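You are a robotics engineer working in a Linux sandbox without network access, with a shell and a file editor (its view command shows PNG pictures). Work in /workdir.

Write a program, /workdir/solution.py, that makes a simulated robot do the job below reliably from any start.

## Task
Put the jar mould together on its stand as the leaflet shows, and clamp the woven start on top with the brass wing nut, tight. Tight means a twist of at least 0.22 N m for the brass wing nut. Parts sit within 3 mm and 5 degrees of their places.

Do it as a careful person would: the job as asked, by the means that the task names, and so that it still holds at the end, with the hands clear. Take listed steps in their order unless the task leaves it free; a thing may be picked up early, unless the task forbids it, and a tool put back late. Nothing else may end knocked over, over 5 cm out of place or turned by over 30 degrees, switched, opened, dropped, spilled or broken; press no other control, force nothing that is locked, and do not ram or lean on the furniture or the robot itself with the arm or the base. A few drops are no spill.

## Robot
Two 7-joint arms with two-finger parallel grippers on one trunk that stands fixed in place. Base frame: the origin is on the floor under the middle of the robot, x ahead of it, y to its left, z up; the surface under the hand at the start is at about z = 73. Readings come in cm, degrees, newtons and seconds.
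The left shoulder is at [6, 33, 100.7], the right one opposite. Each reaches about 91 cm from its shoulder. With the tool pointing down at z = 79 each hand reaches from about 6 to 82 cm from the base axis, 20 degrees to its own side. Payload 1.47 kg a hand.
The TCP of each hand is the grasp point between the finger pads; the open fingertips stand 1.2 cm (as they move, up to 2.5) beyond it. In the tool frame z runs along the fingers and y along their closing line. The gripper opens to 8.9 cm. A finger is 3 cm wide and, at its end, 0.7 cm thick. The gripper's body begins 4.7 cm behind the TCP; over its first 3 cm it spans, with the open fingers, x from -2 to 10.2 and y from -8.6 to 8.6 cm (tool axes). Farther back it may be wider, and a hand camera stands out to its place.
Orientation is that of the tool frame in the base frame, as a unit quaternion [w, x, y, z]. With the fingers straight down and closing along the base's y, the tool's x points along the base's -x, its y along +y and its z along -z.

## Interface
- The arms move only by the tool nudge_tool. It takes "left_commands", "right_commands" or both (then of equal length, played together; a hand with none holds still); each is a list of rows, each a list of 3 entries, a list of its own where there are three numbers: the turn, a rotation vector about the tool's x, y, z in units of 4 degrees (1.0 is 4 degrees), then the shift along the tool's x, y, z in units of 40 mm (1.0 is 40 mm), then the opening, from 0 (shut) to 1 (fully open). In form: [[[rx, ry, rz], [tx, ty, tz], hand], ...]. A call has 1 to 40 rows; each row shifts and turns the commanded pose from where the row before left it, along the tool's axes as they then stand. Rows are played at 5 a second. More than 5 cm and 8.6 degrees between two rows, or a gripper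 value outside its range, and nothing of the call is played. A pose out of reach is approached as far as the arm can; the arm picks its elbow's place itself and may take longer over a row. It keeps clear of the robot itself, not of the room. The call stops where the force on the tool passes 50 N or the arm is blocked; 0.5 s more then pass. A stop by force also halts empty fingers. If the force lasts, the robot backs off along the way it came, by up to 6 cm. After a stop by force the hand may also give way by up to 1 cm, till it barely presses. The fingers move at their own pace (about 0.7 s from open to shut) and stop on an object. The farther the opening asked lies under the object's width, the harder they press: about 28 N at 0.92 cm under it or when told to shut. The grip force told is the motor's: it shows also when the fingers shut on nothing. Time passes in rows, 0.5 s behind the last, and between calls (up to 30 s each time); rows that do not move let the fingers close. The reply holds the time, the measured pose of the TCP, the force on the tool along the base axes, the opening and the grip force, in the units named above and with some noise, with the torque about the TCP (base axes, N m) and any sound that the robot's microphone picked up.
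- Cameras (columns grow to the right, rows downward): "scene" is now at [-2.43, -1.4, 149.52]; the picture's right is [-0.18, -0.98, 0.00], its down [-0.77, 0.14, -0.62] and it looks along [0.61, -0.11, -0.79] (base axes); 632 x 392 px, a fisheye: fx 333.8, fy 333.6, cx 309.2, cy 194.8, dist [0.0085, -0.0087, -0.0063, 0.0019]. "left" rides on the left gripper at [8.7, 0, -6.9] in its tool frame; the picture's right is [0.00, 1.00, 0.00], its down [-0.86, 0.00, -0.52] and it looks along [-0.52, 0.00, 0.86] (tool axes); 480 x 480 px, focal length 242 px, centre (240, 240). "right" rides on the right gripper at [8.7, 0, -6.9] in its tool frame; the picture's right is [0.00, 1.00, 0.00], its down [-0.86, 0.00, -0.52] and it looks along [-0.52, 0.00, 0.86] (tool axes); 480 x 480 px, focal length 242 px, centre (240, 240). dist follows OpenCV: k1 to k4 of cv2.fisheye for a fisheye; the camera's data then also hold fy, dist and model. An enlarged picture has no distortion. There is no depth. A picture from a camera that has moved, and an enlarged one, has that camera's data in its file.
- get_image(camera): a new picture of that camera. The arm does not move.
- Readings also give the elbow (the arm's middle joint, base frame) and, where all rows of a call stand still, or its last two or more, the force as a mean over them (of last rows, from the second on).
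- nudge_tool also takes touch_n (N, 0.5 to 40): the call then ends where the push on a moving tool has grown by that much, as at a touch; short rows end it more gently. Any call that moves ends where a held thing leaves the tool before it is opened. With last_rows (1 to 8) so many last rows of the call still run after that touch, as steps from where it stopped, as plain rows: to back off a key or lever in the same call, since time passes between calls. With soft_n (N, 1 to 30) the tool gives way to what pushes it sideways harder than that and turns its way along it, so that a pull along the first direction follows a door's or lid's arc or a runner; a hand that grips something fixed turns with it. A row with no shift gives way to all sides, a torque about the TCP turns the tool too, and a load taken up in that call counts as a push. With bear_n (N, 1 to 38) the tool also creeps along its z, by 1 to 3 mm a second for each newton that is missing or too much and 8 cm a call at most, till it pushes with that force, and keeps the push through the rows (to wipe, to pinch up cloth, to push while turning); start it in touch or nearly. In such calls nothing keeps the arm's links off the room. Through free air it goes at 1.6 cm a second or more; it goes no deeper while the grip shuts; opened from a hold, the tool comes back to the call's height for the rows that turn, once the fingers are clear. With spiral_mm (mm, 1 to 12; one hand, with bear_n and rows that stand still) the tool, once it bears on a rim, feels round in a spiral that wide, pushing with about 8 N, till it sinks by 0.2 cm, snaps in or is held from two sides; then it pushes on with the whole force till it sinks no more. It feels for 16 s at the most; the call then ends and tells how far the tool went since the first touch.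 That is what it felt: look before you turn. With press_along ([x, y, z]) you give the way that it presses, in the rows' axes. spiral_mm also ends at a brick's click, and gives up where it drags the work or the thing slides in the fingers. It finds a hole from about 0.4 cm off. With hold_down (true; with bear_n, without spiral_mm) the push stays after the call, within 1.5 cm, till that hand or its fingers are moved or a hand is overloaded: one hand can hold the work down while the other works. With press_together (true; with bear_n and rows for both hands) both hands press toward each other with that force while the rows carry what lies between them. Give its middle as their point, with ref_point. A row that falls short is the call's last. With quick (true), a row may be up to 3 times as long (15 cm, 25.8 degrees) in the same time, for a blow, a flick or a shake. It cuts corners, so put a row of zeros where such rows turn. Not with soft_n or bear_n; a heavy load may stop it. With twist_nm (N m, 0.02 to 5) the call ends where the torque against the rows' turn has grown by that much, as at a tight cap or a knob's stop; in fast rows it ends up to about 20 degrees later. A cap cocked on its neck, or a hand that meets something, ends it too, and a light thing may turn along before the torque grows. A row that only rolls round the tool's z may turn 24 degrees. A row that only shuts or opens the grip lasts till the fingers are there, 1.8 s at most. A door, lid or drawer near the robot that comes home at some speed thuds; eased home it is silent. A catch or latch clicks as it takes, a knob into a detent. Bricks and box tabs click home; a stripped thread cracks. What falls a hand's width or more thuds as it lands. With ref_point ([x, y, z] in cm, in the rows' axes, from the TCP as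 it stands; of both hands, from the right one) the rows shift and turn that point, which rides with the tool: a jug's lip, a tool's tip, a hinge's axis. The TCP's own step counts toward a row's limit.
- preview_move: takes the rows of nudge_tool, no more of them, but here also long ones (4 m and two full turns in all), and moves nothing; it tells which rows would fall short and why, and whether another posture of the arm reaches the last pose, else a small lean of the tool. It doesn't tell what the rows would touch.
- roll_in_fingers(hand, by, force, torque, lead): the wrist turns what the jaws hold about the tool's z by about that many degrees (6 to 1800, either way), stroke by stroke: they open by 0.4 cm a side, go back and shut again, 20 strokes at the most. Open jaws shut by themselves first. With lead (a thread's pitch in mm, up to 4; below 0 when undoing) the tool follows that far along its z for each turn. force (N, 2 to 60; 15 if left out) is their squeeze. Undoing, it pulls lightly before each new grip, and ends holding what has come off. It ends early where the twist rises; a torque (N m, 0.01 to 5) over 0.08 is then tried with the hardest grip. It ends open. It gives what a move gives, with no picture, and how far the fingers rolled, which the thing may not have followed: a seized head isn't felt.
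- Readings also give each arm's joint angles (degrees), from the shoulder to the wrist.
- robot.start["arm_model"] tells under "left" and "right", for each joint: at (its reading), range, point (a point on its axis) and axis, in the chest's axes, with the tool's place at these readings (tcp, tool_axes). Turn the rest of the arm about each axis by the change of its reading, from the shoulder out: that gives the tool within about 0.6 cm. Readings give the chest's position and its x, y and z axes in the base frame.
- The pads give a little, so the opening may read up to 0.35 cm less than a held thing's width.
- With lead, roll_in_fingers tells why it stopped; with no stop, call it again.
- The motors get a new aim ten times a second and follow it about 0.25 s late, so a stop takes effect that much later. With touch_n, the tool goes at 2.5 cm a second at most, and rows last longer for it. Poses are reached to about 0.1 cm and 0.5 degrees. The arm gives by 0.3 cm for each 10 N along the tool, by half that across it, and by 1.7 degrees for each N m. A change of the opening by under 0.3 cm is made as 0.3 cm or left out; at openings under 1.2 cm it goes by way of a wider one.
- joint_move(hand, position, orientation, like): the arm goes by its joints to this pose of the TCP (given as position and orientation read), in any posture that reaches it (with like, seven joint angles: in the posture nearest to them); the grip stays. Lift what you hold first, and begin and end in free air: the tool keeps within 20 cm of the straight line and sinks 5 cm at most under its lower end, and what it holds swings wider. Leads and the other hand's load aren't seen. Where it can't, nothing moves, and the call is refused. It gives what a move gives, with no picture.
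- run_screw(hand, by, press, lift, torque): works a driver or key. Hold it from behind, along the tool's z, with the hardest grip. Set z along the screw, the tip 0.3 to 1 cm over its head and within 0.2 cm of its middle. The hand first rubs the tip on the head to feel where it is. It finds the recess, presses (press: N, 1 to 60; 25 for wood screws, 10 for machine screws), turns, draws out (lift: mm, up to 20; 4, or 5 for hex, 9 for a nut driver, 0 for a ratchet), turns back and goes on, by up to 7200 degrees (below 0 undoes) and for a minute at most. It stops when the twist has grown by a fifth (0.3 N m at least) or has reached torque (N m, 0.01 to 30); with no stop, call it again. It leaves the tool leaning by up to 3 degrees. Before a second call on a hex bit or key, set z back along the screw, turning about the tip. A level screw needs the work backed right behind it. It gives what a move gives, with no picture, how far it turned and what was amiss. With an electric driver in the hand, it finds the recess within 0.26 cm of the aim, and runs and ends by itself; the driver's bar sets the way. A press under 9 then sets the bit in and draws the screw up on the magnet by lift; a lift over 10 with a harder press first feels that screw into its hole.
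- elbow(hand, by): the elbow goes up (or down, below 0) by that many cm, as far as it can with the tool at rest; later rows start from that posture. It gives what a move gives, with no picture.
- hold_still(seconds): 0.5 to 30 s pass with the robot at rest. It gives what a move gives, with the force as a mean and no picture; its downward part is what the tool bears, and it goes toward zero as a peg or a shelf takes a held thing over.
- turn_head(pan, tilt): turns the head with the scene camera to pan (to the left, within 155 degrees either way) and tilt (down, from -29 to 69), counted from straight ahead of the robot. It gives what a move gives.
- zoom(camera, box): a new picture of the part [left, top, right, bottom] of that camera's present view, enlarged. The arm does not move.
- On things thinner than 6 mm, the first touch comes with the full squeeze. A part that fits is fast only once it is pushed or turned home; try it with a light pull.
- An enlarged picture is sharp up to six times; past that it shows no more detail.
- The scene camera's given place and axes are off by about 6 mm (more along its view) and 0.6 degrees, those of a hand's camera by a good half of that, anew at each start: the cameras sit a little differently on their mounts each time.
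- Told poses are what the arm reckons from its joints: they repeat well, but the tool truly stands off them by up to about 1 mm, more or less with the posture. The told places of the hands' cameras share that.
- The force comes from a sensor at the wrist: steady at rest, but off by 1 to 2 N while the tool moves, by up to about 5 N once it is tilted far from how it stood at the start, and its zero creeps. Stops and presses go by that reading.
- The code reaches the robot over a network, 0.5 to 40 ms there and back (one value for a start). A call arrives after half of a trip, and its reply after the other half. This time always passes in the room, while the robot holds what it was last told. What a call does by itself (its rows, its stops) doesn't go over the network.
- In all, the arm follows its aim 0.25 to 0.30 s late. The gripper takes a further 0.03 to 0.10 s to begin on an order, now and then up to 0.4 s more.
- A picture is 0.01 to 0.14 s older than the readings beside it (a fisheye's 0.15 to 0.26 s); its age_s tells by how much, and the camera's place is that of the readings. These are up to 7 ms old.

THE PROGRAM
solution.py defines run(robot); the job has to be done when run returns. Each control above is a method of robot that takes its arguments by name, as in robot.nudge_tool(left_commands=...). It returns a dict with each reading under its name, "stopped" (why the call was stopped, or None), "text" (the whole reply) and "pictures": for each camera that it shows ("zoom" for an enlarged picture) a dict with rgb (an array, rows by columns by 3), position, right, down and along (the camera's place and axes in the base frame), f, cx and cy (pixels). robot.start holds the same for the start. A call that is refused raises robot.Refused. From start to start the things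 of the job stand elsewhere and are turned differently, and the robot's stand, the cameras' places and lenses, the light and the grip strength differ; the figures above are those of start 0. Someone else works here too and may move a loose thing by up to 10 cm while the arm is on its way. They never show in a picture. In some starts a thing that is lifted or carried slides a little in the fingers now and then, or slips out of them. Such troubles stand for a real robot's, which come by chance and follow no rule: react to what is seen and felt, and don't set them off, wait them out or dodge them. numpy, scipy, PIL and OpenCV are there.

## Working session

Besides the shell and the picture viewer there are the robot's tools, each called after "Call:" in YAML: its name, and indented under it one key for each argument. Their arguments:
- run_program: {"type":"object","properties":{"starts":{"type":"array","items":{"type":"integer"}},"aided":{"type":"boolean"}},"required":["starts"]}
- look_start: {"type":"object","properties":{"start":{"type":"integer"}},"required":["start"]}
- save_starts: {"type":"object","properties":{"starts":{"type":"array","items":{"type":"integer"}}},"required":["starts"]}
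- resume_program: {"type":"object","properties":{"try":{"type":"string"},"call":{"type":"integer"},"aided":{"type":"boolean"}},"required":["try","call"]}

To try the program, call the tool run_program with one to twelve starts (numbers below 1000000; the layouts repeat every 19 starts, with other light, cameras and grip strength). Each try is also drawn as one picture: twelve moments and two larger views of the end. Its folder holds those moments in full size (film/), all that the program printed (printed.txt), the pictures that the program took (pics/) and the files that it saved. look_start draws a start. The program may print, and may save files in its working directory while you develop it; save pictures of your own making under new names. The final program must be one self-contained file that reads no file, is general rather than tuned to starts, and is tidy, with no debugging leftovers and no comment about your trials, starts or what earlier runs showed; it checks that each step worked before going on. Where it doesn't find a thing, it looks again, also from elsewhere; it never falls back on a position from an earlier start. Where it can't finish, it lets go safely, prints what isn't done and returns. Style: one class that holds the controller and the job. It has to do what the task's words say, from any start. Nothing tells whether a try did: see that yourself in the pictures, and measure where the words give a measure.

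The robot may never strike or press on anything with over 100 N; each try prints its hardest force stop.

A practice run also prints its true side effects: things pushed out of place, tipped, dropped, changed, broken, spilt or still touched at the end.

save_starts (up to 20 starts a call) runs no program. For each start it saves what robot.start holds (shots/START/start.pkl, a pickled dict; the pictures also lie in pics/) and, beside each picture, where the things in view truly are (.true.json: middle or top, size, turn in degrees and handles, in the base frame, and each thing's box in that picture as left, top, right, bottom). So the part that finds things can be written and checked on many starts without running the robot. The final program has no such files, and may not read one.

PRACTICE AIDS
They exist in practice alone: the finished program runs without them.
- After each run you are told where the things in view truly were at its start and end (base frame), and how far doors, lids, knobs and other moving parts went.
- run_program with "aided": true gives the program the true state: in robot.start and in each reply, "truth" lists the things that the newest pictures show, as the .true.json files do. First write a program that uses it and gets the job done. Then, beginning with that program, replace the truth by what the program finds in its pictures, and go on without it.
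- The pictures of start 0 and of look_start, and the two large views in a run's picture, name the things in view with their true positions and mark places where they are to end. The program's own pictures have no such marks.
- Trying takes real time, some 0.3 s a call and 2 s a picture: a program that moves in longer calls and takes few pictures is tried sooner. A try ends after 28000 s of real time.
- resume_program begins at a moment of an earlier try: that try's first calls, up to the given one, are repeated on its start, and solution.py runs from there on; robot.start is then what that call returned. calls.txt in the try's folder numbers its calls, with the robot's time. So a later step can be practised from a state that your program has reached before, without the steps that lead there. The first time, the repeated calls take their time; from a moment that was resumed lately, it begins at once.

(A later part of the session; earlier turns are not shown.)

```bash
cd /workdir && cat src/c_arm.py
```

```text
# ---------------------------------------------------------------- the arms and the room they need

SIDE = {'left': 1, 'right': -1}
SHOULDER = {hand: np.array([6, 33 * side, 100.7]) for hand, side in SIDE.items()}
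WRIST_BACK, WRIST_OFFSET, ARM_LENGTH = 24.7, 7.6, 64.9
MOST_TILT, MOST_ROLL = 92, 158
STAND_OFF = 1.5           # how far from a part the fingertips come to rest
HAND_CAMERA = frame(Y, (-0.857, 0, -0.515), (-0.515, 0, 0.857), (8.7, 0, -6.9))    # in the tool frame

CELL = 0.2
MAP_CORNER, MAP_SHAPE = np.array([0, -100]), (600, 1000)
LEEWAYS = ((0, -0.06), (0.6, 0.6), (1.2, 1.4), (2.4, 3.0))    # sideways and upward, by level

HAND_BODY = surface([box((-2.2, 3.2), (-5.2, 5.2), (-16, -4.7)), box((-5.5, -2), (-1.5, 1.5), (-12.5, -8)),
                     box((8, 11), (-1.4, 1.4), (-10, -6.4)), box((3, 8), (-.5, .5), (-12, -9)),
                     lathe((4, -22), (4, -16))], 1.8)


def tip_reach(gap):
    """How far the fingertips stand beyond the TCP; they swing forward as they shut."""
    return np.sqrt(5.5 ** 2 - (np.asarray(gap) / 2 - 0.9) ** 2) - 3.0


def finger_points(gap, width):
    """Points, in the tool frame, on the room that the fingers sweep in shutting from gap to width."""
    tip, inner, outer = tip_reach(width), width / 2 + 0.1, gap / 2
    section = [(inner, tip), ((inner + outer) / 2 + 0.35, tip), (outer + 0.7, tip),
               (inner, tip - 1.2), (outer + 1.3, tip - 1.2), (outer + 1.3, tip - 2.8),
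               (outer + 1.3, tip - 4.4)]
    knuckle, elbow = 5.5 + 0.35 * gap, -3.6 - 0.37 * gap
    linkage = [(knuckle, elbow), ((knuckle + outer + 1.3) / 2, (elbow + tip - 4.4) / 2)]
    return np.array([(x, side * y, z) for side in (-1, 1)
                     for xs, corners in ((np.linspace(-1.55, 1.55, 6), section), ((-1, 1), linkage))
                     for x in xs for y, z in corners])


def finger_things(tool, gap):
    """The fingers as things that hide others from the hand's camera."""
    things = []
    for side in (-1, 1):
        inner, outer = side * gap / 2, side * (gap / 2 + 1.4)
        bodies = [box((-1.7, 1.7), (inner, outer), (-5, tip_reach(gap) + 0.1)),
                  box((-1.3, 1.3), (inner, side * 9), (-7, -2.5)),
                  box((-2, 3.3), (0, side * 9), (-9, -4.6))]
        things.append(Record(pose=tool, kind=Record(bodies=bodies, centre=np.zeros(3), radius=5.0)))
    return things


def arm_state(hand, at, axis):
    """For tool places and directions: how many cm of reach are left, and the forearm's direction."""
    out = at - WRIST_BACK * axis - SHOULDER[hand]
    along = dot(out, axis)
    across = norm(out - along[..., None] * axis, axis=-1)
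    spare = ARM_LENGTH - np.hypot(across - WRIST_OFFSET, along)
    elbow = np.sqrt(spare.clip(0, 30))[..., None] * np.array([0, 2.8 * SIDE[hand], 3.0])
    return spare, unit(out - elbow)


def coordinates(hand, T):
    """Place, lean and roll of a tool. The roll is 0 in the middle of the last joint's range."""
    axis = T[..., :3, 2]
    _, forearm = arm_state(hand, T[..., :3, 3], axis)
    roll = -np.degrees(np.arctan2(dot(forearm, T[..., :3, 1]), dot(forearm, T[..., :3, 0])))
    lean = unit(axis[..., :2]) * np.radians(angle_between(axis, -Z))[..., None]
    return np.concatenate([T[..., :3, 3], lean, roll[..., None]], -1)


def tool_at(hand, c):
    """The tool poses with these coordinates."""
    tilt = norm(c[..., 3:5], axis=-1, keepdims=True)
    axis = np.concatenate([np.sin(tilt) * unit(c[..., 3:5]), -np.cos(tilt)], -1)
    _, forearm = arm_state(hand, c[..., :3], axis)
    sideways, roll = unit(np.cross(axis, forearm)), np.radians(c[..., 5:])
    x = np.cos(roll) * np.cross(sideways, axis) + np.sin(roll) * sideways
    return frame(x, np.cross(axis, x), axis, c[..., :3])


def distance(a, b):
    """About how far the hand's outer parts move between two sets of coordinates."""
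    change = a - b
    return norm(change[..., :3], axis=-1) + 15 * norm(change[..., 3:5], axis=-1) + 0.15 * abs(change[..., 5])


def between(a, b, step):
    return np.linspace(a, b, int(distance(a, b) / step) + 2)[1:]


def strain(hand, T, least_spare=0.8):
    """What tool poses cost the arm; infinite where it cannot take them."""
    at, axis = T[..., :3, 3], T[..., :3, 2]
    spare, forearm = arm_state(hand, at, axis)
    tilt, bend = angle_between(axis, -Z), angle_between(axis, forearm)
    roll = abs(coordinates(hand, T)[..., 5])
    cost = ((tilt / 32) ** 2 + 0.3 * (3 - spare).clip(0) + (roll - 120).clip(0) / 30
            + (45 - bend).clip(0) / 10 + (bend - 125).clip(0) / 10)
    able = ((spare > least_spare) & (spare < 47) & (tilt < MOST_TILT) & (roll < MOST_ROLL)
            & (bend > 22) & (at[..., 0] - WRIST_BACK * axis[..., 0] > 14))
    return np.where(able, cost, np.inf)


def height_maps(things, table):
    """The height of whatever stands at each place, widened and raised by each level's leeway."""
    heights = np.full(MAP_SHAPE, table, np.float32)
    for thing in things:
        for body in thing.kind.bodies:
            corners = (apply(thing.pose, body.corners)[:, :2] - MAP_CORNER) / CELL
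            low = corners.min(0).clip(0, MAP_SHAPE).astype(int)
            high = (corners.max(0) + 2).clip(0, MAP_SHAPE).astype(int)
            window = slice(low[0], high[0]), slice(low[1], high[1])
            cells = np.moveaxis(np.mgrid[window], 0, -1) * CELL + MAP_CORNER
            planes = body.planes @ inv(thing.pose)
            rise = np.where(abs(planes[:, 2]) < 1e-6, 1e-6, planes[:, 2])
            level = -(cells @ planes[:, :2].T + planes[:, 3]) / rise
            top, bottom = level[..., rise > 0].min(-1), level[..., rise < 0].max(-1)
            heights[window] = np.maximum(heights[window], np.where(top >= bottom, top, table))
    sizes = [2 * round(sideways / CELL) + 1 for sideways, _ in LEEWAYS]
    return np.array([cv2.dilate(heights, cv2.getStructuringElement(cv2.MORPH_ELLIPSE, (size, size)))
                     + upward for size, (_, upward) in zip(sizes, LEEWAYS)])


def room(maps, level, points):
    """How high points are over a level's map."""
    cells = ((points[..., :2] - MAP_CORNER) / CELL + 0.5).clip(0, np.subtract(MAP_SHAPE, 1)).astype(int)
    return points[..., 2] - maps[level, cells[..., 0], cells[..., 1]]


def least_room(maps, level, poses, points):
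    """For each of a stack of poses, the least room under a set of points that rides with it."""
    to_cells = np.diag([1 / CELL, 1 / CELL, 1, 1])[:3] @ pose((*(CELL / 2 - MAP_CORNER), 0))
    rows = np.swapaxes(to_cells @ poses, 0, 1).astype(np.float32)
    i, j, z = rows @ np.c_[points, np.ones(len(points))].T.astype(np.float32)
    cells = i.clip(0, MAP_SHAPE[0] - 1).astype(np.int32) + np.int32(MAP_SHAPE[0] * level)[..., None]
    cells = cells * MAP_SHAPE[1] + j.clip(0, MAP_SHAPE[1] - 1).astype(np.int32)
    return (z - maps.take(cells)).min(1)


def is_free(maps, level, hand, tools, points):
    """For a stack of tool poses: whether these points of fingers and load, the hand and the arm have room."""
    level = np.broadcast_to(level, len(tools))
    free = least_room(maps, level, tools, points) > 0
    left = np.flatnonzero(free)
    for chunk in np.array_split(left, len(left) // 300 + 1):
        T = tools[chunk]
        _, forearm = arm_state(hand, T[:, :3, 3], T[:, :3, 2])
        link = unit(forearm - dot(forearm, T[:, :3, 2])[:, None] * T[:, :3, 2])
        wrist = apply(T, -WRIST_BACK * Z)
        arm = np.stack([wrist - offset * link - back * forearm for offset, back in (
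            (0, 0), (4, 0), (8, 0), (8, 4), (8, 8), (8, 12), (8, 16))], 1)
        free[chunk] = ((least_room(maps, level[chunk].clip(1), T, HAND_BODY) > 0)
                       & (room(maps, 3, arm).min(1) > 4))
    return free


def waypoints(ends):
    """Coordinates that a route may pass: round each end, and scattered between the ends."""
    chance, count = np.random.default_rng(0), 700
    around = np.vstack([ring(5, z, range(0, 360, 45)) for z in (1, 5)]
                       + [z * Z for z in (2, 5, 9, 14, 20)])
    progress = chance.uniform(-0.15, 1.15, (count, 1)) + np.outer(chance.normal(0, 0.3, count),
                                                                  (0, 0, 0, 1, 1, 1))
    scatter = chance.normal(0, (9, 9, 7, 0.1, 0.1, 8), (count, 6)) * chance.uniform(0.1, 1.3, (count, 1))
    scatter[:, 2] = abs(scatter[:, 2])
    return np.vstack([end + np.c_[around, 0 * around] for end in ends]
                     + [ends[0] + progress.clip(0, 1) * (ends[1] - ends[0]) + scatter])


def find_route(maps, hand, start, goal, gap, load, wish):
    """Closely spaced tool poses from start to goal, or None.

    Away from its ends the route keeps the leeway of the level wished for. A load is carried low.
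    """
    ends, points = coordinates(hand, np.array([start, goal])), np.vstack([finger_points(gap, gap), load])
    levels = [is_free(maps, np.arange(4), hand, np.array([T] * 4), points).sum() - 1 for T in (start, goal)]

    def passable(c):
        tools, near = tool_at(hand, c), distance(c[:, None], ends)
        level = (levels + near / 4.5).min(1).clip(0, wish).astype(int)
        able = np.isfinite(strain(hand, tools, 0.4)) | (near[:, 0] < 5)
        return able & (is_free(maps, level, hand, tools, points) | (near.min(1) < 0.8))

    nodes = waypoints(ends)
    nodes = np.vstack([ends[0], nodes[passable(nodes)][:250], ends[1]])
    lengths = distance(nodes[:, None], nodes) + 3
    if len(load):
        height = least_room(maps, np.zeros(len(nodes)), tool_at(hand, nodes), load)
        lengths *= 1 + (height[:, None] + height).clip(0) / 40
    ahead, cost, came_from = 1.4 * lengths[-1], np.full(len(nodes), np.inf), {}
    cost[0], lengths[:, 0] = 0, np.inf
    for _ in range(2500):
        offers = cost[:, None] + lengths + ahead
        i, j = np.unravel_index(offers.argmin(), offers.shape)
        if np.isinf(offers[i, j]):
            break
        if all(passable(between(nodes[i], nodes[j], step)).all() for step in (3.0, 0.8)):
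            cost[j], came_from[j] = cost[i] + lengths[i, j], i
            lengths[:, j] = np.inf
        elif j < len(nodes) - 1:
            ahead[j] += 3
        lengths[i, j] = np.inf
        if np.isfinite(cost[-1]):
            legs = []
            while j:
                legs.insert(0, between(nodes[came_from[j]], nodes[j], 2.6))
                j = came_from[j]
            return tool_at(hand, np.vstack([part for leg in legs for part in (leg, leg[-1])]))
    return None


def rows_through(start, poses, opening, step, turn):
    """Rows for nudge_tool that lead from a pose through others in straight lines."""
    rows = []
    for goal in poses:
        shift, rotation = goal[:3, 3] - start[:3, 3], turn_between(start, goal)
        count = int(max(norm(shift) / step, norm(rotation) / turn)) + 1
        for k in range(count):
            axes = pose(turn=rotation * k / count)[:3, :3] @ start[:3, :3]
            rows.append([(rotation @ axes / count / 4).tolist(), (shift @ axes / count / 4).tolist(),
                         float(opening)])
        start = goal
    return rows


# ---------------------------------------------------------------- grips

def list_grips(kind):
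    """All the sound ways to hold a kind of part, as tool poses in the part's frame, with their costs."""
    cloud, found = surface(kind.bodies, 0.2), []
    asides, depths = (a.ravel() for a in np.meshgrid(np.arange(-2, 3) * 0.55, np.arange(0.07, 1.7, 0.13)))
    for family, way in enumerate(kind.pinches):
        middle, tip = way.points.mean(0), tip_reach(way.width)
        sag = kind.weight * np.cross(way.closing, cloud.mean(0) - middle)
        for lean in (0, 10, -10, 20, -20, 30, -30, 45, -45, 58, -58, 75, -75, 90, -90):
            approach = apply(pose(turn=lean * way.closing), -Z)
            base = frame(np.cross(way.closing, approach), way.closing, approach, middle)
            points, contacts = apply(inv(base), cloud), apply(inv(base), way.points)
            beside = points[(abs(points[:, 1]) > way.width / 2 + 0.12) & (abs(points[:, 1]) < way.gap / 2 + 1.4)]
            for aside, depth in zip(asides, depths):
                inward = np.minimum(1.45 - abs(contacts[:, 0] - aside), depth - contacts[:, 2])
                covered = (np.min if way.all_needed else np.mean)((0.3 + 1.6 * inward).clip(0, 1))
                blocked = ((abs(beside[:, 0] - aside) < 1.62) & (beside[:, 2] < depth + 0.1)).any()
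                if covered < 0.3 or blocked or points[:, 2].min() < depth - tip - 4.2:
                    continue
                tool = base @ pose((aside, 0, depth - tip))
                cost = way.cost + 4 * (1 - covered) ** 2 + 0.15 * abs(aside) + 0.1 * abs(depth - 0.8)
                within = points[(abs(points[:, 0] - aside) < 2) & (abs(points[:, 1]) < way.gap / 2 + 1)]
                for flip in (0, 180) if kind.symmetry == 1 or middle[1] else (0,):
                    found.append((tool @ pose(turn=flip * Z), cost, way.width, way.gap,
                                  depth - within[:, 2].min(), way.squeeze, 1000 * family + 5 * lean + flip // 180,
                                  lean == 0 and abs(aside) < 0.1 and family == 0, sag))
    keys = 'tool', 'cost', 'width', 'gap', 'depth', 'squeeze', 'group', 'plain', 'sag'
    return Record(**dict(zip(keys, map(np.array, zip(*found)))))


def twins(kind, T):
    """The poses in which a part looks the same as in this one."""
    return np.array([T @ pose(turn=a * Z) for a in np.arange(kind.symmetry) * 360 / kind.symmetry])


def grip_costs(maps, hand, grips, poses, manner):
    """What it costs to have each grip on a part in each of these poses; by grip and pose.

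    The hand must be able to come and go along its axis, and to take the part along its way. The
    part's weight should not swing it round between the pads.
    """
    costs = strain(hand, poses @ grips.tool[:, None]) + (grips.sag @ poses[:, 2, :3].T / 3) ** 2
    for width, gap in np.unique(np.c_[grips.width, grips.gap], axis=0):
        fingers = finger_points(gap, width)
        rows, columns = np.nonzero(np.isfinite(costs) & (grips.width[:, None] == width))
        tools = poses[columns] @ grips.tool[rows]
        back = -tools[:, :3, 2] * (grips.depth[rows, None] + STAND_OFF)
        shifts = [manner.slack * Z + share * back for share in (0, 0.5, 1)]
        shifts += [offset_from(poses[columns], offset) for offset in manner.way]
        cost = costs[rows, columns]
        for shift in shifts:
            left = np.flatnonzero(np.isfinite(cost))
            T = moved(tools[left], shift[left])
            cost[left] = np.where(is_free(maps, 0, hand, T, fingers),
                                  np.maximum(cost[left], strain(hand, T)), np.inf)
        for level in (0, 1):
            cost += 0.4 * (least_room(maps, level, tools, fingers) < 0)
        costs[rows, columns] = cost
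    return costs


def offset_from(T, offset):
    """A step of a part's way in base axes: so far along the part's x, and so high."""
    return offset[0] * T[..., :3, 0] + offset[1] * Z


def lift_from(maps, part):
    """How far up a part has to go to be clear of what it stands in."""
    return max(2.5, 0.8 - room(maps, 0, apply(part.pose, part.kind.cloud)).min())


def best_of_groups(grips, costs):
    """Which grip of each sort is the cheapest."""
    order = np.argsort(costs)
    order = order[np.isfinite(costs[order])]
    return order[np.unique(grips.group[order], return_index=True)[1]]
```

```bash
cd /workdir && sed -n 1,440p src/d_job.py
```

```text
# ---------------------------------------------------------------- the job

PARTS = (WIDE, NARROW, CORE, HOOP, DISC, NUT)
PLAIN = Record(way=[(0, 2.9)], slack=0.0, caught=0.9)      # the way to or from the table or a rack
PARK = {hand: pose((24, 50 * side, 112), 90 * side * Z) @ pose(turn=180 * Y)
        for hand, side in SIDE.items()}
PARK_JOINTS = [18, -57, -30, 125.5, -25.5, 106, -96]
EXTRA_MOVE = 2.2          # what it costs to set a part down on the way and take it anew
WORK_RADIUS = 58          # how far from the stand a part is looked for
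FAIR_FIT, GOOD_FIT, SURE_FIT = 0.45, 0.6, 0.8
# Offsets to try for a part that sticks: along the camera's view, where it is least sure, and across.
FEELING_ROUND = ((0, 0), (.2, 0), (-.2, 0), (0, .18), (0, -.18), (.4, 0), (-.4, 0), (.2, .2), (-.2, -.2))
MOST_TROUBLES = 25
TIGHT = 0.34              # N m, with a margin over what is asked


class MouldBuilder:
    """The controller and the job. A step that goes wrong raises RuntimeError."""

    def __init__(self, robot):
        self.robot, self.state = robot, robot.start
        self.errors = {camera: np.zeros(6) for camera in ('scene', *HANDS)}
        self.gaps = {hand: robot.start[hand + '_finger_gap'] for hand in HANDS}
        self.grips = {kind.name: list_grips(kind) for kind in PARTS}
        self.failures = []
        self.table = 73.0
        self.things, self.tiles, self.holes, self.seats = [], [], [], []
        self.stand = self.area = self.held = self.lens = None
        self.tight = False

    # ------------------------------------------------------------ moving

    def call(self, control, **arguments):
        try:
            self.state = {**self.state, **getattr(self.robot, control)(**arguments)}
        except self.robot.Refused as refusal:
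            raise RuntimeError(f'{control} was refused: {refusal}') from refusal
        if self.held:
            self.held.part.pose = self.tool(self.held.hand) @ self.held.at
        return self.state

    def tool(self, hand):
        w, x, y, z = self.state[hand + '_orientation']
        return frame(*Rotation.from_quat([x, y, z, w]).as_matrix().T, self.state[hand + '_position'])

    def gap(self, hand):
        return self.state[hand + '_finger_gap']

    def play(self, hand, rows, **options):
        """Plays rows and tells whether something stopped them."""
        for first in range(0, len(rows), 40):
            self.call('nudge_tool', **{hand + '_commands': rows[first:first + 40]}, **options)
            stopped = self.state['stopped'] or ''
            if self.held and ('left the tool' in stopped or self.gap(hand) < self.held.gap - 0.2):
                self.lose_hold()
            if stopped:
                return True
        return False

    def lose_hold(self):
        part, self.held = self.held.part, None
        self.things = self.others(part)
        raise RuntimeError(f'the {part.kind.name} slipped out of the fingers')

    def follow(self, hand, poses, step, turn, **options):
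        rows = rows_through(self.tool(hand), poses, self.gaps[hand] / FULL_GAP, step, turn)
        return self.play(hand, rows, **options)

    def feel(self, hand, shift, touch, step=0.5):
        """Shifts the tool slowly and tells whether it touched something."""
        return self.follow(hand, [moved(self.tool(hand), shift)], step, 4, touch_n=touch)

    def set_gap(self, hand, gap):
        gap = float(np.clip(gap, 0, FULL_GAP))
        if gap != self.gaps[hand]:
            self.gaps[hand] = gap
            self.play(hand, [[[0, 0, 0], [0, 0, 0], gap / FULL_GAP]] * 3)

    def settle(self, hand, goal):
        """A short move that brings the tool, or the origin of what it holds, exactly to its place."""
        point = self.held.at[:3, 3] if self.held else np.zeros(3)
        touched = self.follow(hand, [goal], 0.5, 2, touch_n=6)
        for _ in range(2):
            miss = (apply(goal, point) - apply(self.tool(hand), point)).round(1)
            if miss.any() and not touched:
                touched = self.feel(hand, miss, 6)
        if touched or norm(apply(goal, point) - apply(self.tool(hand), point)) > 0.3:
            raise RuntimeError(f'the {hand} hand is kept from its place')

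    def others(self, *excepted):
        return [thing for thing in self.things if all(thing is not one for one in excepted)]

    def maps(self, *excepted):
        return height_maps(self.others(*excepted), self.table)

    def in_reach(self, hand, goals):
        """Whether the arm can go through these tool poses, one after the other."""
        marks = coordinates(hand, np.array([self.tool(hand), *goals]))
        poses = tool_at(hand, np.vstack([between(a, b, 14) for a, b in zip(marks, marks[1:])]))
        rows = rows_through(self.tool(hand), poses, self.gaps[hand] / FULL_GAP, 40, 120)
        try:
            return 'every row is in reach' in self.robot.preview_move(
                **{hand + '_commands': rows[:40]})['text']
        except self.robot.Refused:
            return False

    def travel(self, hand, goal):
        """Takes the hand and its load to a tool pose, round whatever is in the way."""
        load = apply(self.held.at, self.held.part.kind.cloud) if self.held else np.zeros((0, 3))
        maps = self.maps(self.held and self.held.part)
        for level in (2, 1) if self.held else (3, 1):
            route = find_route(maps, hand, self.tool(hand), goal, self.gap(hand), load, level)
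            if route is not None:
                break
        else:
            raise RuntimeError(f'there is no free way for the {hand} hand')
        stopped = self.follow(hand, route, 3, 8)
        if stopped or norm((self.tool(hand) - goal)[:3, 3]) > 1.5:
            raise RuntimeError(f'the {hand} hand did not get through')

    def park(self, hand):
        """Takes an arm out of the way and out of the head's view."""
        if np.allclose(self.state[hand + '_joint angles'], PARK_JOINTS, atol=12):
            return
        if self.stand:
            with suppress(RuntimeError):
                self.travel(hand, PARK[hand])
        if not np.allclose(self.state[hand + '_joint angles'], PARK_JOINTS, atol=12):
            rise = 106 - self.tool(hand)[2, 3]
            if rise > 0:
                self.feel(hand, rise * Z, 10)
            x, y, z, w = Rotation.from_matrix(PARK[hand][:3, :3]).as_quat().tolist()
            self.call('joint_move', hand=hand, position=PARK[hand][:3, 3].tolist(),
                      orientation=[w, x, y, z], like=PARK_JOINTS)

    def make_room_for(self, hand):
        self.park(HANDS[hand == 'left'])

    # ------------------------------------------------------------ looking

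    def zoom(self, camera, pixel, half, size):
        left, top = np.clip(pixel - half, 0, np.subtract(size, 2 * half)).astype(int).tolist()
        box = [left, top, left + 2 * half, top + 2 * half]
        return self.call('zoom', camera=camera, box=box)['pictures']['zoom']

    def scene_view(self, point, half=95):
        """An enlarged picture from the head's camera, so many of its pixels round a point."""
        lens, mount = self.lens, camera_pose(self.lens)
        matrix = np.array([[lens['f'], 0, lens['cx']], [0, lens['fy'], lens['cy']], [0, 0, 1]])
        pixel = cv2.fisheye.projectPoints(apply(inv(mount), point).reshape(1, 1, 3), np.zeros(3),
                                          np.zeros(3), matrix, np.array(lens['dist']))[0].ravel()
        picture = self.zoom('scene', pixel, half, lens['rgb'].shape[1::-1])
        return make_view(picture, 'scene', mount, self.errors['scene'], [])

    def hand_view(self, hand, points, margin=1.0):
        """An enlarged picture from a hand's camera that takes in these points."""
        local = apply(inv(self.tool(hand) @ HAND_CAMERA), points)
        depth = local[:, 2:].clip(2)
        pixels, spare = 240 + 242 * local[:, :2] / depth, 242 * margin / depth
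        low, high = (pixels - spare).min(0).clip(0, 480), (pixels + spare).max(0).clip(0, 480)
        picture = self.zoom(hand, (low + high) / 2, int(max(40, *(high - low) / 2)), (480, 480))
        return make_view(picture, hand, camera_pose(picture), self.errors[hand],
                         finger_things(self.tool(hand), self.gap(hand)))

    def look_at(self, hand, thing, margin=1.0):
        return self.hand_view(hand, apply(thing.pose, thing.kind.cloud), margin)

    def refit(self, thing, views, shift, turn, axes=np.eye(4)):
        """Corrects a thing's pose by about so much and tells how well the views bear it out."""
        prior, results = belief(thing, shift, turn, axes), []
        slid = match(thing.kind, [thing.pose], views[0], self.others(thing), 2 * np.max(shift))
        shares = 0.1, 0.05, 0.025, 0.012, 0.012
        for thing.pose, first in [(prior.pose, 0), (prior.pose, 2)] + [(T, 1) for _, T in slid]:
            fit([prior], views, self.things, shares[first:])
            results.append((np.mean([quality(thing, view, self.things, 0.7) for view in views]), thing.pose))
        goodness, thing.pose = max(results, key=lambda result: result[0])
        return goodness

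    def survey(self):
        """Parks the arms and pictures the table with the head's camera."""
        for hand in HANDS:
            self.park(hand)
        self.call('turn_head', pan=0, tilt=52)
        self.lens = self.call('get_image', camera='scene')['pictures']['scene']
        self.tiles = [self.scene_view((55, y, self.table + 3)) for y in (-48, -12, 24)]

    def viewpoints(self, hand, thing, away):
        """The tool poses from which a hand's camera sees a thing from so far, with their costs."""
        turns = np.array([pose(turn=azimuth * Z) @ pose(turn=(180 - tilt) * Y)
                          for azimuth in range(0, 360, 15) for tilt in (-30, -15, 0, 15, 30)])
        tools = moved(turns, centre_of(thing) - apply(turns, apply(HAND_CAMERA, away * Z)))
        costs = strain(hand, tools, 2.0)
        costs[~is_free(self.maps(), 3, hand, tools, finger_points(FULL_GAP, 0))] = np.inf
        tools, costs = tools[np.isfinite(costs)], costs[np.isfinite(costs)]
        points = apply(thing.pose, thing.kind.skin[::8])
        seen = [in_sight(thing, points, eye, self.things).mean()
                for eye in apply(tools, HAND_CAMERA[:3, 3])]
        return tools, costs + 8 * (1 - np.array(seen))

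    def go_round(self, hand, thing, away, count):
        """Takes a hand's camera to up to so many unlike viewpoints on a thing, pausing at each."""
        self.make_room_for(hand)
        tools, costs = self.viewpoints(hand, thing, away)
        unlike = np.full(len(tools), 100.0)
        for _ in range(3 * count):
            if not count or not np.isfinite(costs).any():
                return
            way = distance(coordinates(hand, tools), coordinates(hand, self.tool(hand)))
            best = np.argmin(0.5 * costs + way / 40 - unlike / 25)
            costs[best] = np.inf
            if self.in_reach(hand, [tools[best]]):
                self.travel(hand, tools[best])
                unlike = np.minimum(unlike, angle_between(tools[:, :3, 0], tools[best, :3, 0])
                                    + angle_between(tools[:, :3, 2], tools[best, :3, 2]))
                count -= 1
                yield

    # ------------------------------------------------------------ finding things

    def search(self, kind, views, poses, others, floor=None, places=None, within=None):
        """Likely poses of a kind, on a floor or on whatever is there, by quality; the best first."""
        height = np.mean([apply(T, kind.centre)[2] for T in poses])
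        maps, found = height_maps(others, self.table), []
        for view in views:
            points = places or [
                ray_point(view, spot, floor + height) if floor else landing(view, spot, maps, height)
                for spot in coloured_spots(kind, view, others, self.area, 5)]
            here = [np.append(point[:2], floor or max(point[2] - height, self.table))
                    for point in points if most_central(views, point) is view]
            found += sightings(kind, view, others, here, poses, within or 0.5 * kind.radius + 2.5)
        return sorted(found, key=lambda f: -f[0])

    def add(self, kind, T):
        self.things.append(Record(kind=kind, pose=T))
        return self.things[-1]

    def all_of(self, *kinds):
        return [thing for thing in self.things if any(thing.kind is kind for kind in kinds)]

    def find_laid_out(self, kind, places=None, within=None, views=None):
        """Finds a thing that stands as the kit is laid out; None if there is none."""
        found = self.search(kind, views or self.tiles, resting_poses(kind, [Z], 15), self.things,
                            self.table + kind.foot, places, within)
        return self.add(kind, found[0][1]) if found and found[0][0] > FAIR_FIT else None

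    def find_kit(self):
        """Finds the stand, the racks with their staves and what else is in plain view."""
        self.things, self.stand = [], None
        places, bare = bare_table(self.tiles, self.table)
        if bare.sum() < 500:
            raise RuntimeError('the table is not in view')
        self.area = solid(np.vstack([places[bare] - Z, places[bare] + Z]))
        stand = self.find_laid_out(STAND)
        if not stand:
            raise RuntimeError('the stand is not in view')
        near = places[bare & (norm(places - centre_of(stand), axis=-1) < WORK_RADIUS)]
        self.area = solid(np.vstack([near - Z, near + Z]))
        racks = []
        for kind in (NARROW, WIDE):
            staves = [centre_of(stave) for _ in range(3) if (stave := self.find_laid_out(kind))]
            racks.append(staves and self.find_laid_out(RACK, [np.mean(staves, 0)], 17 - 5 * len(staves)))
        if not all(racks):
            raise RuntimeError('the racks are not in view')
        leftward = centre_of(racks[1]) - centre_of(racks[0])
        stand.pose = max(twins(STAND, stand.pose), key=lambda T: T[:3, 1] @ leftward)
        behind = apply(stand.pose, (25, 0, 10))
        self.find_laid_out(LEAFLET, [behind], 20, [self.scene_view(behind, 190)])
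        self.stand = stand
        self.find_laid_out(CORE)
        self.find_laid_out(HOOP)
        if disc := self.find_laid_out(DISC):
            self.find_laid_out(BOARD, [centre_of(disc)], 6)

    def feel_table(self, hand):
        """Measures the table's height with the shut fingertips."""
        maps = self.maps()
        tools = np.array([pose(spot + (tip_reach(0) + 1.5) * Z, roll * Z) @ pose(turn=180 * Y)
                          for spot in self.free_spots(4, maps) for roll in range(0, 360, 30)])
        costs = strain(hand, tools, 2.0) + distance(coordinates(hand, tools),
                                                    coordinates(hand, self.tool(hand))) / 40
        costs += 9 * ~is_free(maps, 1, hand, tools, finger_points(0, 0))
        self.set_gap(hand, 0)
        self.travel(hand, tools[costs.argmin()])
        if not self.feel(hand, -3 * Z, 2.5, 0.2):
            raise RuntimeError('the table is not felt where it is seen')
        self.table = self.tool(hand)[2, 3] - tip_reach(0)
        self.feel(hand, 1.5 * Z, 10)

    def calibrate(self):
        """Corrects all cameras and all poses together, from several looks at the same things."""
        views, leaflets = list(self.tiles), self.all_of(LEAFLET)
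        known = self.others(*leaflets)
        for hand in HANDS:
            self.set_gap(hand, FULL_GAP)
            for _ in self.go_round(hand, self.stand, 33, 4):
                wide, close = (self.look_at(hand, self.stand, margin) for margin in (99, 1))
                line_up(wide, known)
                fixed = [belief(thing, 0.001, 0.001) for thing in known]
                fit(fixed, [wide], self.things, (0.2, 0.1, 0.05), wobble=2)
                close.nudge += wide.nudge
                views += [wide, close]
        cameras = {view.camera for view in views}
        self.level(known)
        fit([belief(thing, (3, 3, 0.3), (0.2, 0.2, 5)) for thing in known], views, self.things,
            (0.1, 0.07, 0.05, 0.025), 0.06, cameras)
        if min(quality(self.stand, view, self.things) for view in views[-1:len(self.tiles):-2]) < 0.4:
            raise RuntimeError('the looks at the stand do not agree')
        self.table = self.stand.pose[2, 3] - STAND.foot
        self.feel_table(hand)
        self.level(known)
        fit([belief(thing, (1, 1, 0.005), (0.1, 0.1, 5)) for thing in known], views, self.things,
            (0.05, 0.025, 0.012, 0.012), 0.06, cameras)
        self.level(leaflets)
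        fit([belief(leaflet, (3, 3, 0.01), (0.01, 0.01, 10)) for leaflet in leaflets], views, self.things,
            (0.2, 0.2, 0.1, 0.05, 0.025))
        self.holes = [stave.pose[:3, 3] for stave in self.all_of(WIDE, NARROW)]
        for disc in self.all_of(DISC):
            self.add(PEG, pose(disc.pose[:3, 3]))
        return views

    def level(self, things):
        """Sets things upright at the heights at which the kit is laid out."""
        for thing in things:
            T = turned(thing.pose, turn_between(np.eye(4), with_up(thing.pose[:3, 2])), centre_of(thing))
            thing.pose = moved(T, (self.table + thing.kind.foot - T[2, 3]) * Z)

    def rate(self, part, views, maps):
        """Fits a part's pose to the views; 0 if it cannot lie so, else how well the best two agree."""
        fit([belief(part, 1, 10)], views, self.things, (0.15, 0.1, 0.05, 0.025, 0.012))
        cloud = apply(part.pose, part.kind.cloud)
        if (cloud[:, 2].min() < self.table - 1 or clashes(part, self.others(part))
                or room(maps, 0, cloud).min() > 2):
            return 0.0
        return np.mean(sorted(quality(part, view, self.things) for view in views)[-2:])

    def explain(self, part, views):
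        """Tries ever more unusual poses until one suits the views; tells how well the best does."""
        kind, others, maps, centre = part.kind, self.others(part), self.maps(part), centre_of(part)
        pairs = [(views[-1], views[-2]), (views[-2], views[-1])]
        ranking = [(self.rate(part, views, maps), part.pose)]
        for stage in range(4):
            for view, other_view in pairs if ranking[0][0] < 0.92 else ():
                if stage:
                    guesses = [guess for _, T in ranking[:4 - stage]
                               for guess in match(kind, tipped(kind, T), view, others, 1.5)[:2]]
                else:
                    poses = resting_poses(kind, kind.rests, 15)
                    guesses = self.search(kind, [view], poses, others, places=[centre])[:4]
                    guesses += [guess for guess in self.search(kind, [view], poses, others)
                                if norm(apply(guess[1], kind.centre) - centre) < 2 * kind.radius + 4][:2]
                for _, T in guesses:
                    for part.pose in (T, in_depth(kind, T, view, other_view, others)):
                        ranking.append((self.rate(part, views, maps), part.pose))
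                ranking.sort(key=lambda entry: -entry[0])
            if not 0.3 < ranking[0][0] < SURE_FIT:
                break
        goodness, part.pose = ranking[0]
        return goodness

    def inspect(self, part):
        """Looks at a part from several sides and works out how it lies; forgets it if it is not there."""
        hand = min(HANDS, key=lambda hand: norm(SHOULDER[hand] - centre_of(part)))
        self.set_gap(hand, FULL_GAP)
        views, goodness = [], 0
        for _ in self.go_round(hand, part, 2 * part.kind.radius + 18, 4):
            views.append(self.hand_view(hand, centre_of(part)[None], part.kind.radius + 4))
            if len(views) > 1:
                goodness = self.explain(part, views)
                if not 0.3 < goodness < SURE_FIT:
                    break
        if goodness < GOOD_FIT:
            self.things = self.others(part)
        elif self.ground(part):
            self.refit(part, views, (0.3, 0.3, 0.01), (0.2, 0.2, 3))
        return goodness >= GOOD_FIT

    def ground(self, part):
        """Sets a part's pose down on what it stands on, and level if it nearly is; tells if it could."""
        T, axis = part.pose, part.pose[:3, 2] * np.sign(part.pose[2, 2])
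        if angle_between(axis, Z) < 7:
            T = turned(T, turn_between(np.eye(4), with_up(axis)), centre_of(part))
        height = room(self.maps(part), 0, apply(T, part.kind.corners)).min() + LEEWAYS[0][1]
        if abs(height) < 0.45:
            part.pose = moved(T, -height * Z)
        return abs(height) < 0.45

    def outlooks(self):
        """Sets of views that between them cover the table: the head's first, then the hands'."""
        yield self.tiles
        yield [self.scene_view((x, y, self.table)) for x, y in (
            (30, -40), (30, 10), (55, 60), (55, -80))]
        for x, y in ((0, 0), (15, 22), (15, -22), (-14, 22), (-14, -22), (5, 45), (5, -45)):
            spot = Record(kind=DISC, pose=moved(self.stand.pose, (x, y, -2)))
            hand = min(HANDS, key=lambda hand: norm(SHOULDER[hand] - centre_of(spot)))
            self.set_gap(hand, FULL_GAP)
            for _ in self.go_round(hand, spot, 32, 2):
                yield [self.look_at(hand, spot, 99)]

    def locate(self, kind):
        """Finds a part that may lie anywhere and any way up."""
        poses = resting_poses(kind, kind.rests, 15)
        for views in self.outlooks():
            tried = []
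            for goodness, T in self.search(kind, views, poses, self.things):
                centre = apply(T, kind.centre)
                if goodness > 0.3 and len(tried) < 2 and all(norm(centre - c) > 4 for c in tried):
                    tried.append(centre)
                    part = self.add(kind, T)
                    if self.inspect(part):
                        return part
        raise RuntimeError(f'the {kind.name} is nowhere to be seen')

    def find_missing(self):
        """Looks for the parts whose places are not known, so that no route runs into them."""
        for kind in PARTS:
            with suppress(RuntimeError):
                for _ in range(sum(seat.kind is kind for seat in self.seats) - len(self.all_of(kind))):
                    self.locate(kind)

    def check_parts(self, parts, views):
        """Inspects those of the parts that should be in plain view and are not seen where they were."""
        for part in parts:
            others, qualities = self.others(part), []
            for view in views:
                if outline(part, view, others, 100).share > 0.35:
                    trial = Record(kind=part.kind, pose=part.pose)
                    fit([belief(trial, 0.1, 1)], [view], others, (0.025, 0.012))
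                    qualities.append(quality(trial, view, others, 0.3))
            if max(qualities, default=1) < 0.5:
                self.inspect(part)

    def check_mould(self):
        """Looks from two sides whether the seated parts are still in their places."""
        seated = [part for part in self.all_of(*PARTS) if self.is_seated(part)]
        hand = min(HANDS, key=lambda hand: norm(self.tool(hand)[:3, 3] - centre_of(self.stand)))
        if seated:
            self.set_gap(hand, FULL_GAP)
            self.check_parts(seated, [self.look_at(hand, self.stand)
                                      for _ in self.go_round(hand, self.stand, 30, 2)])
```

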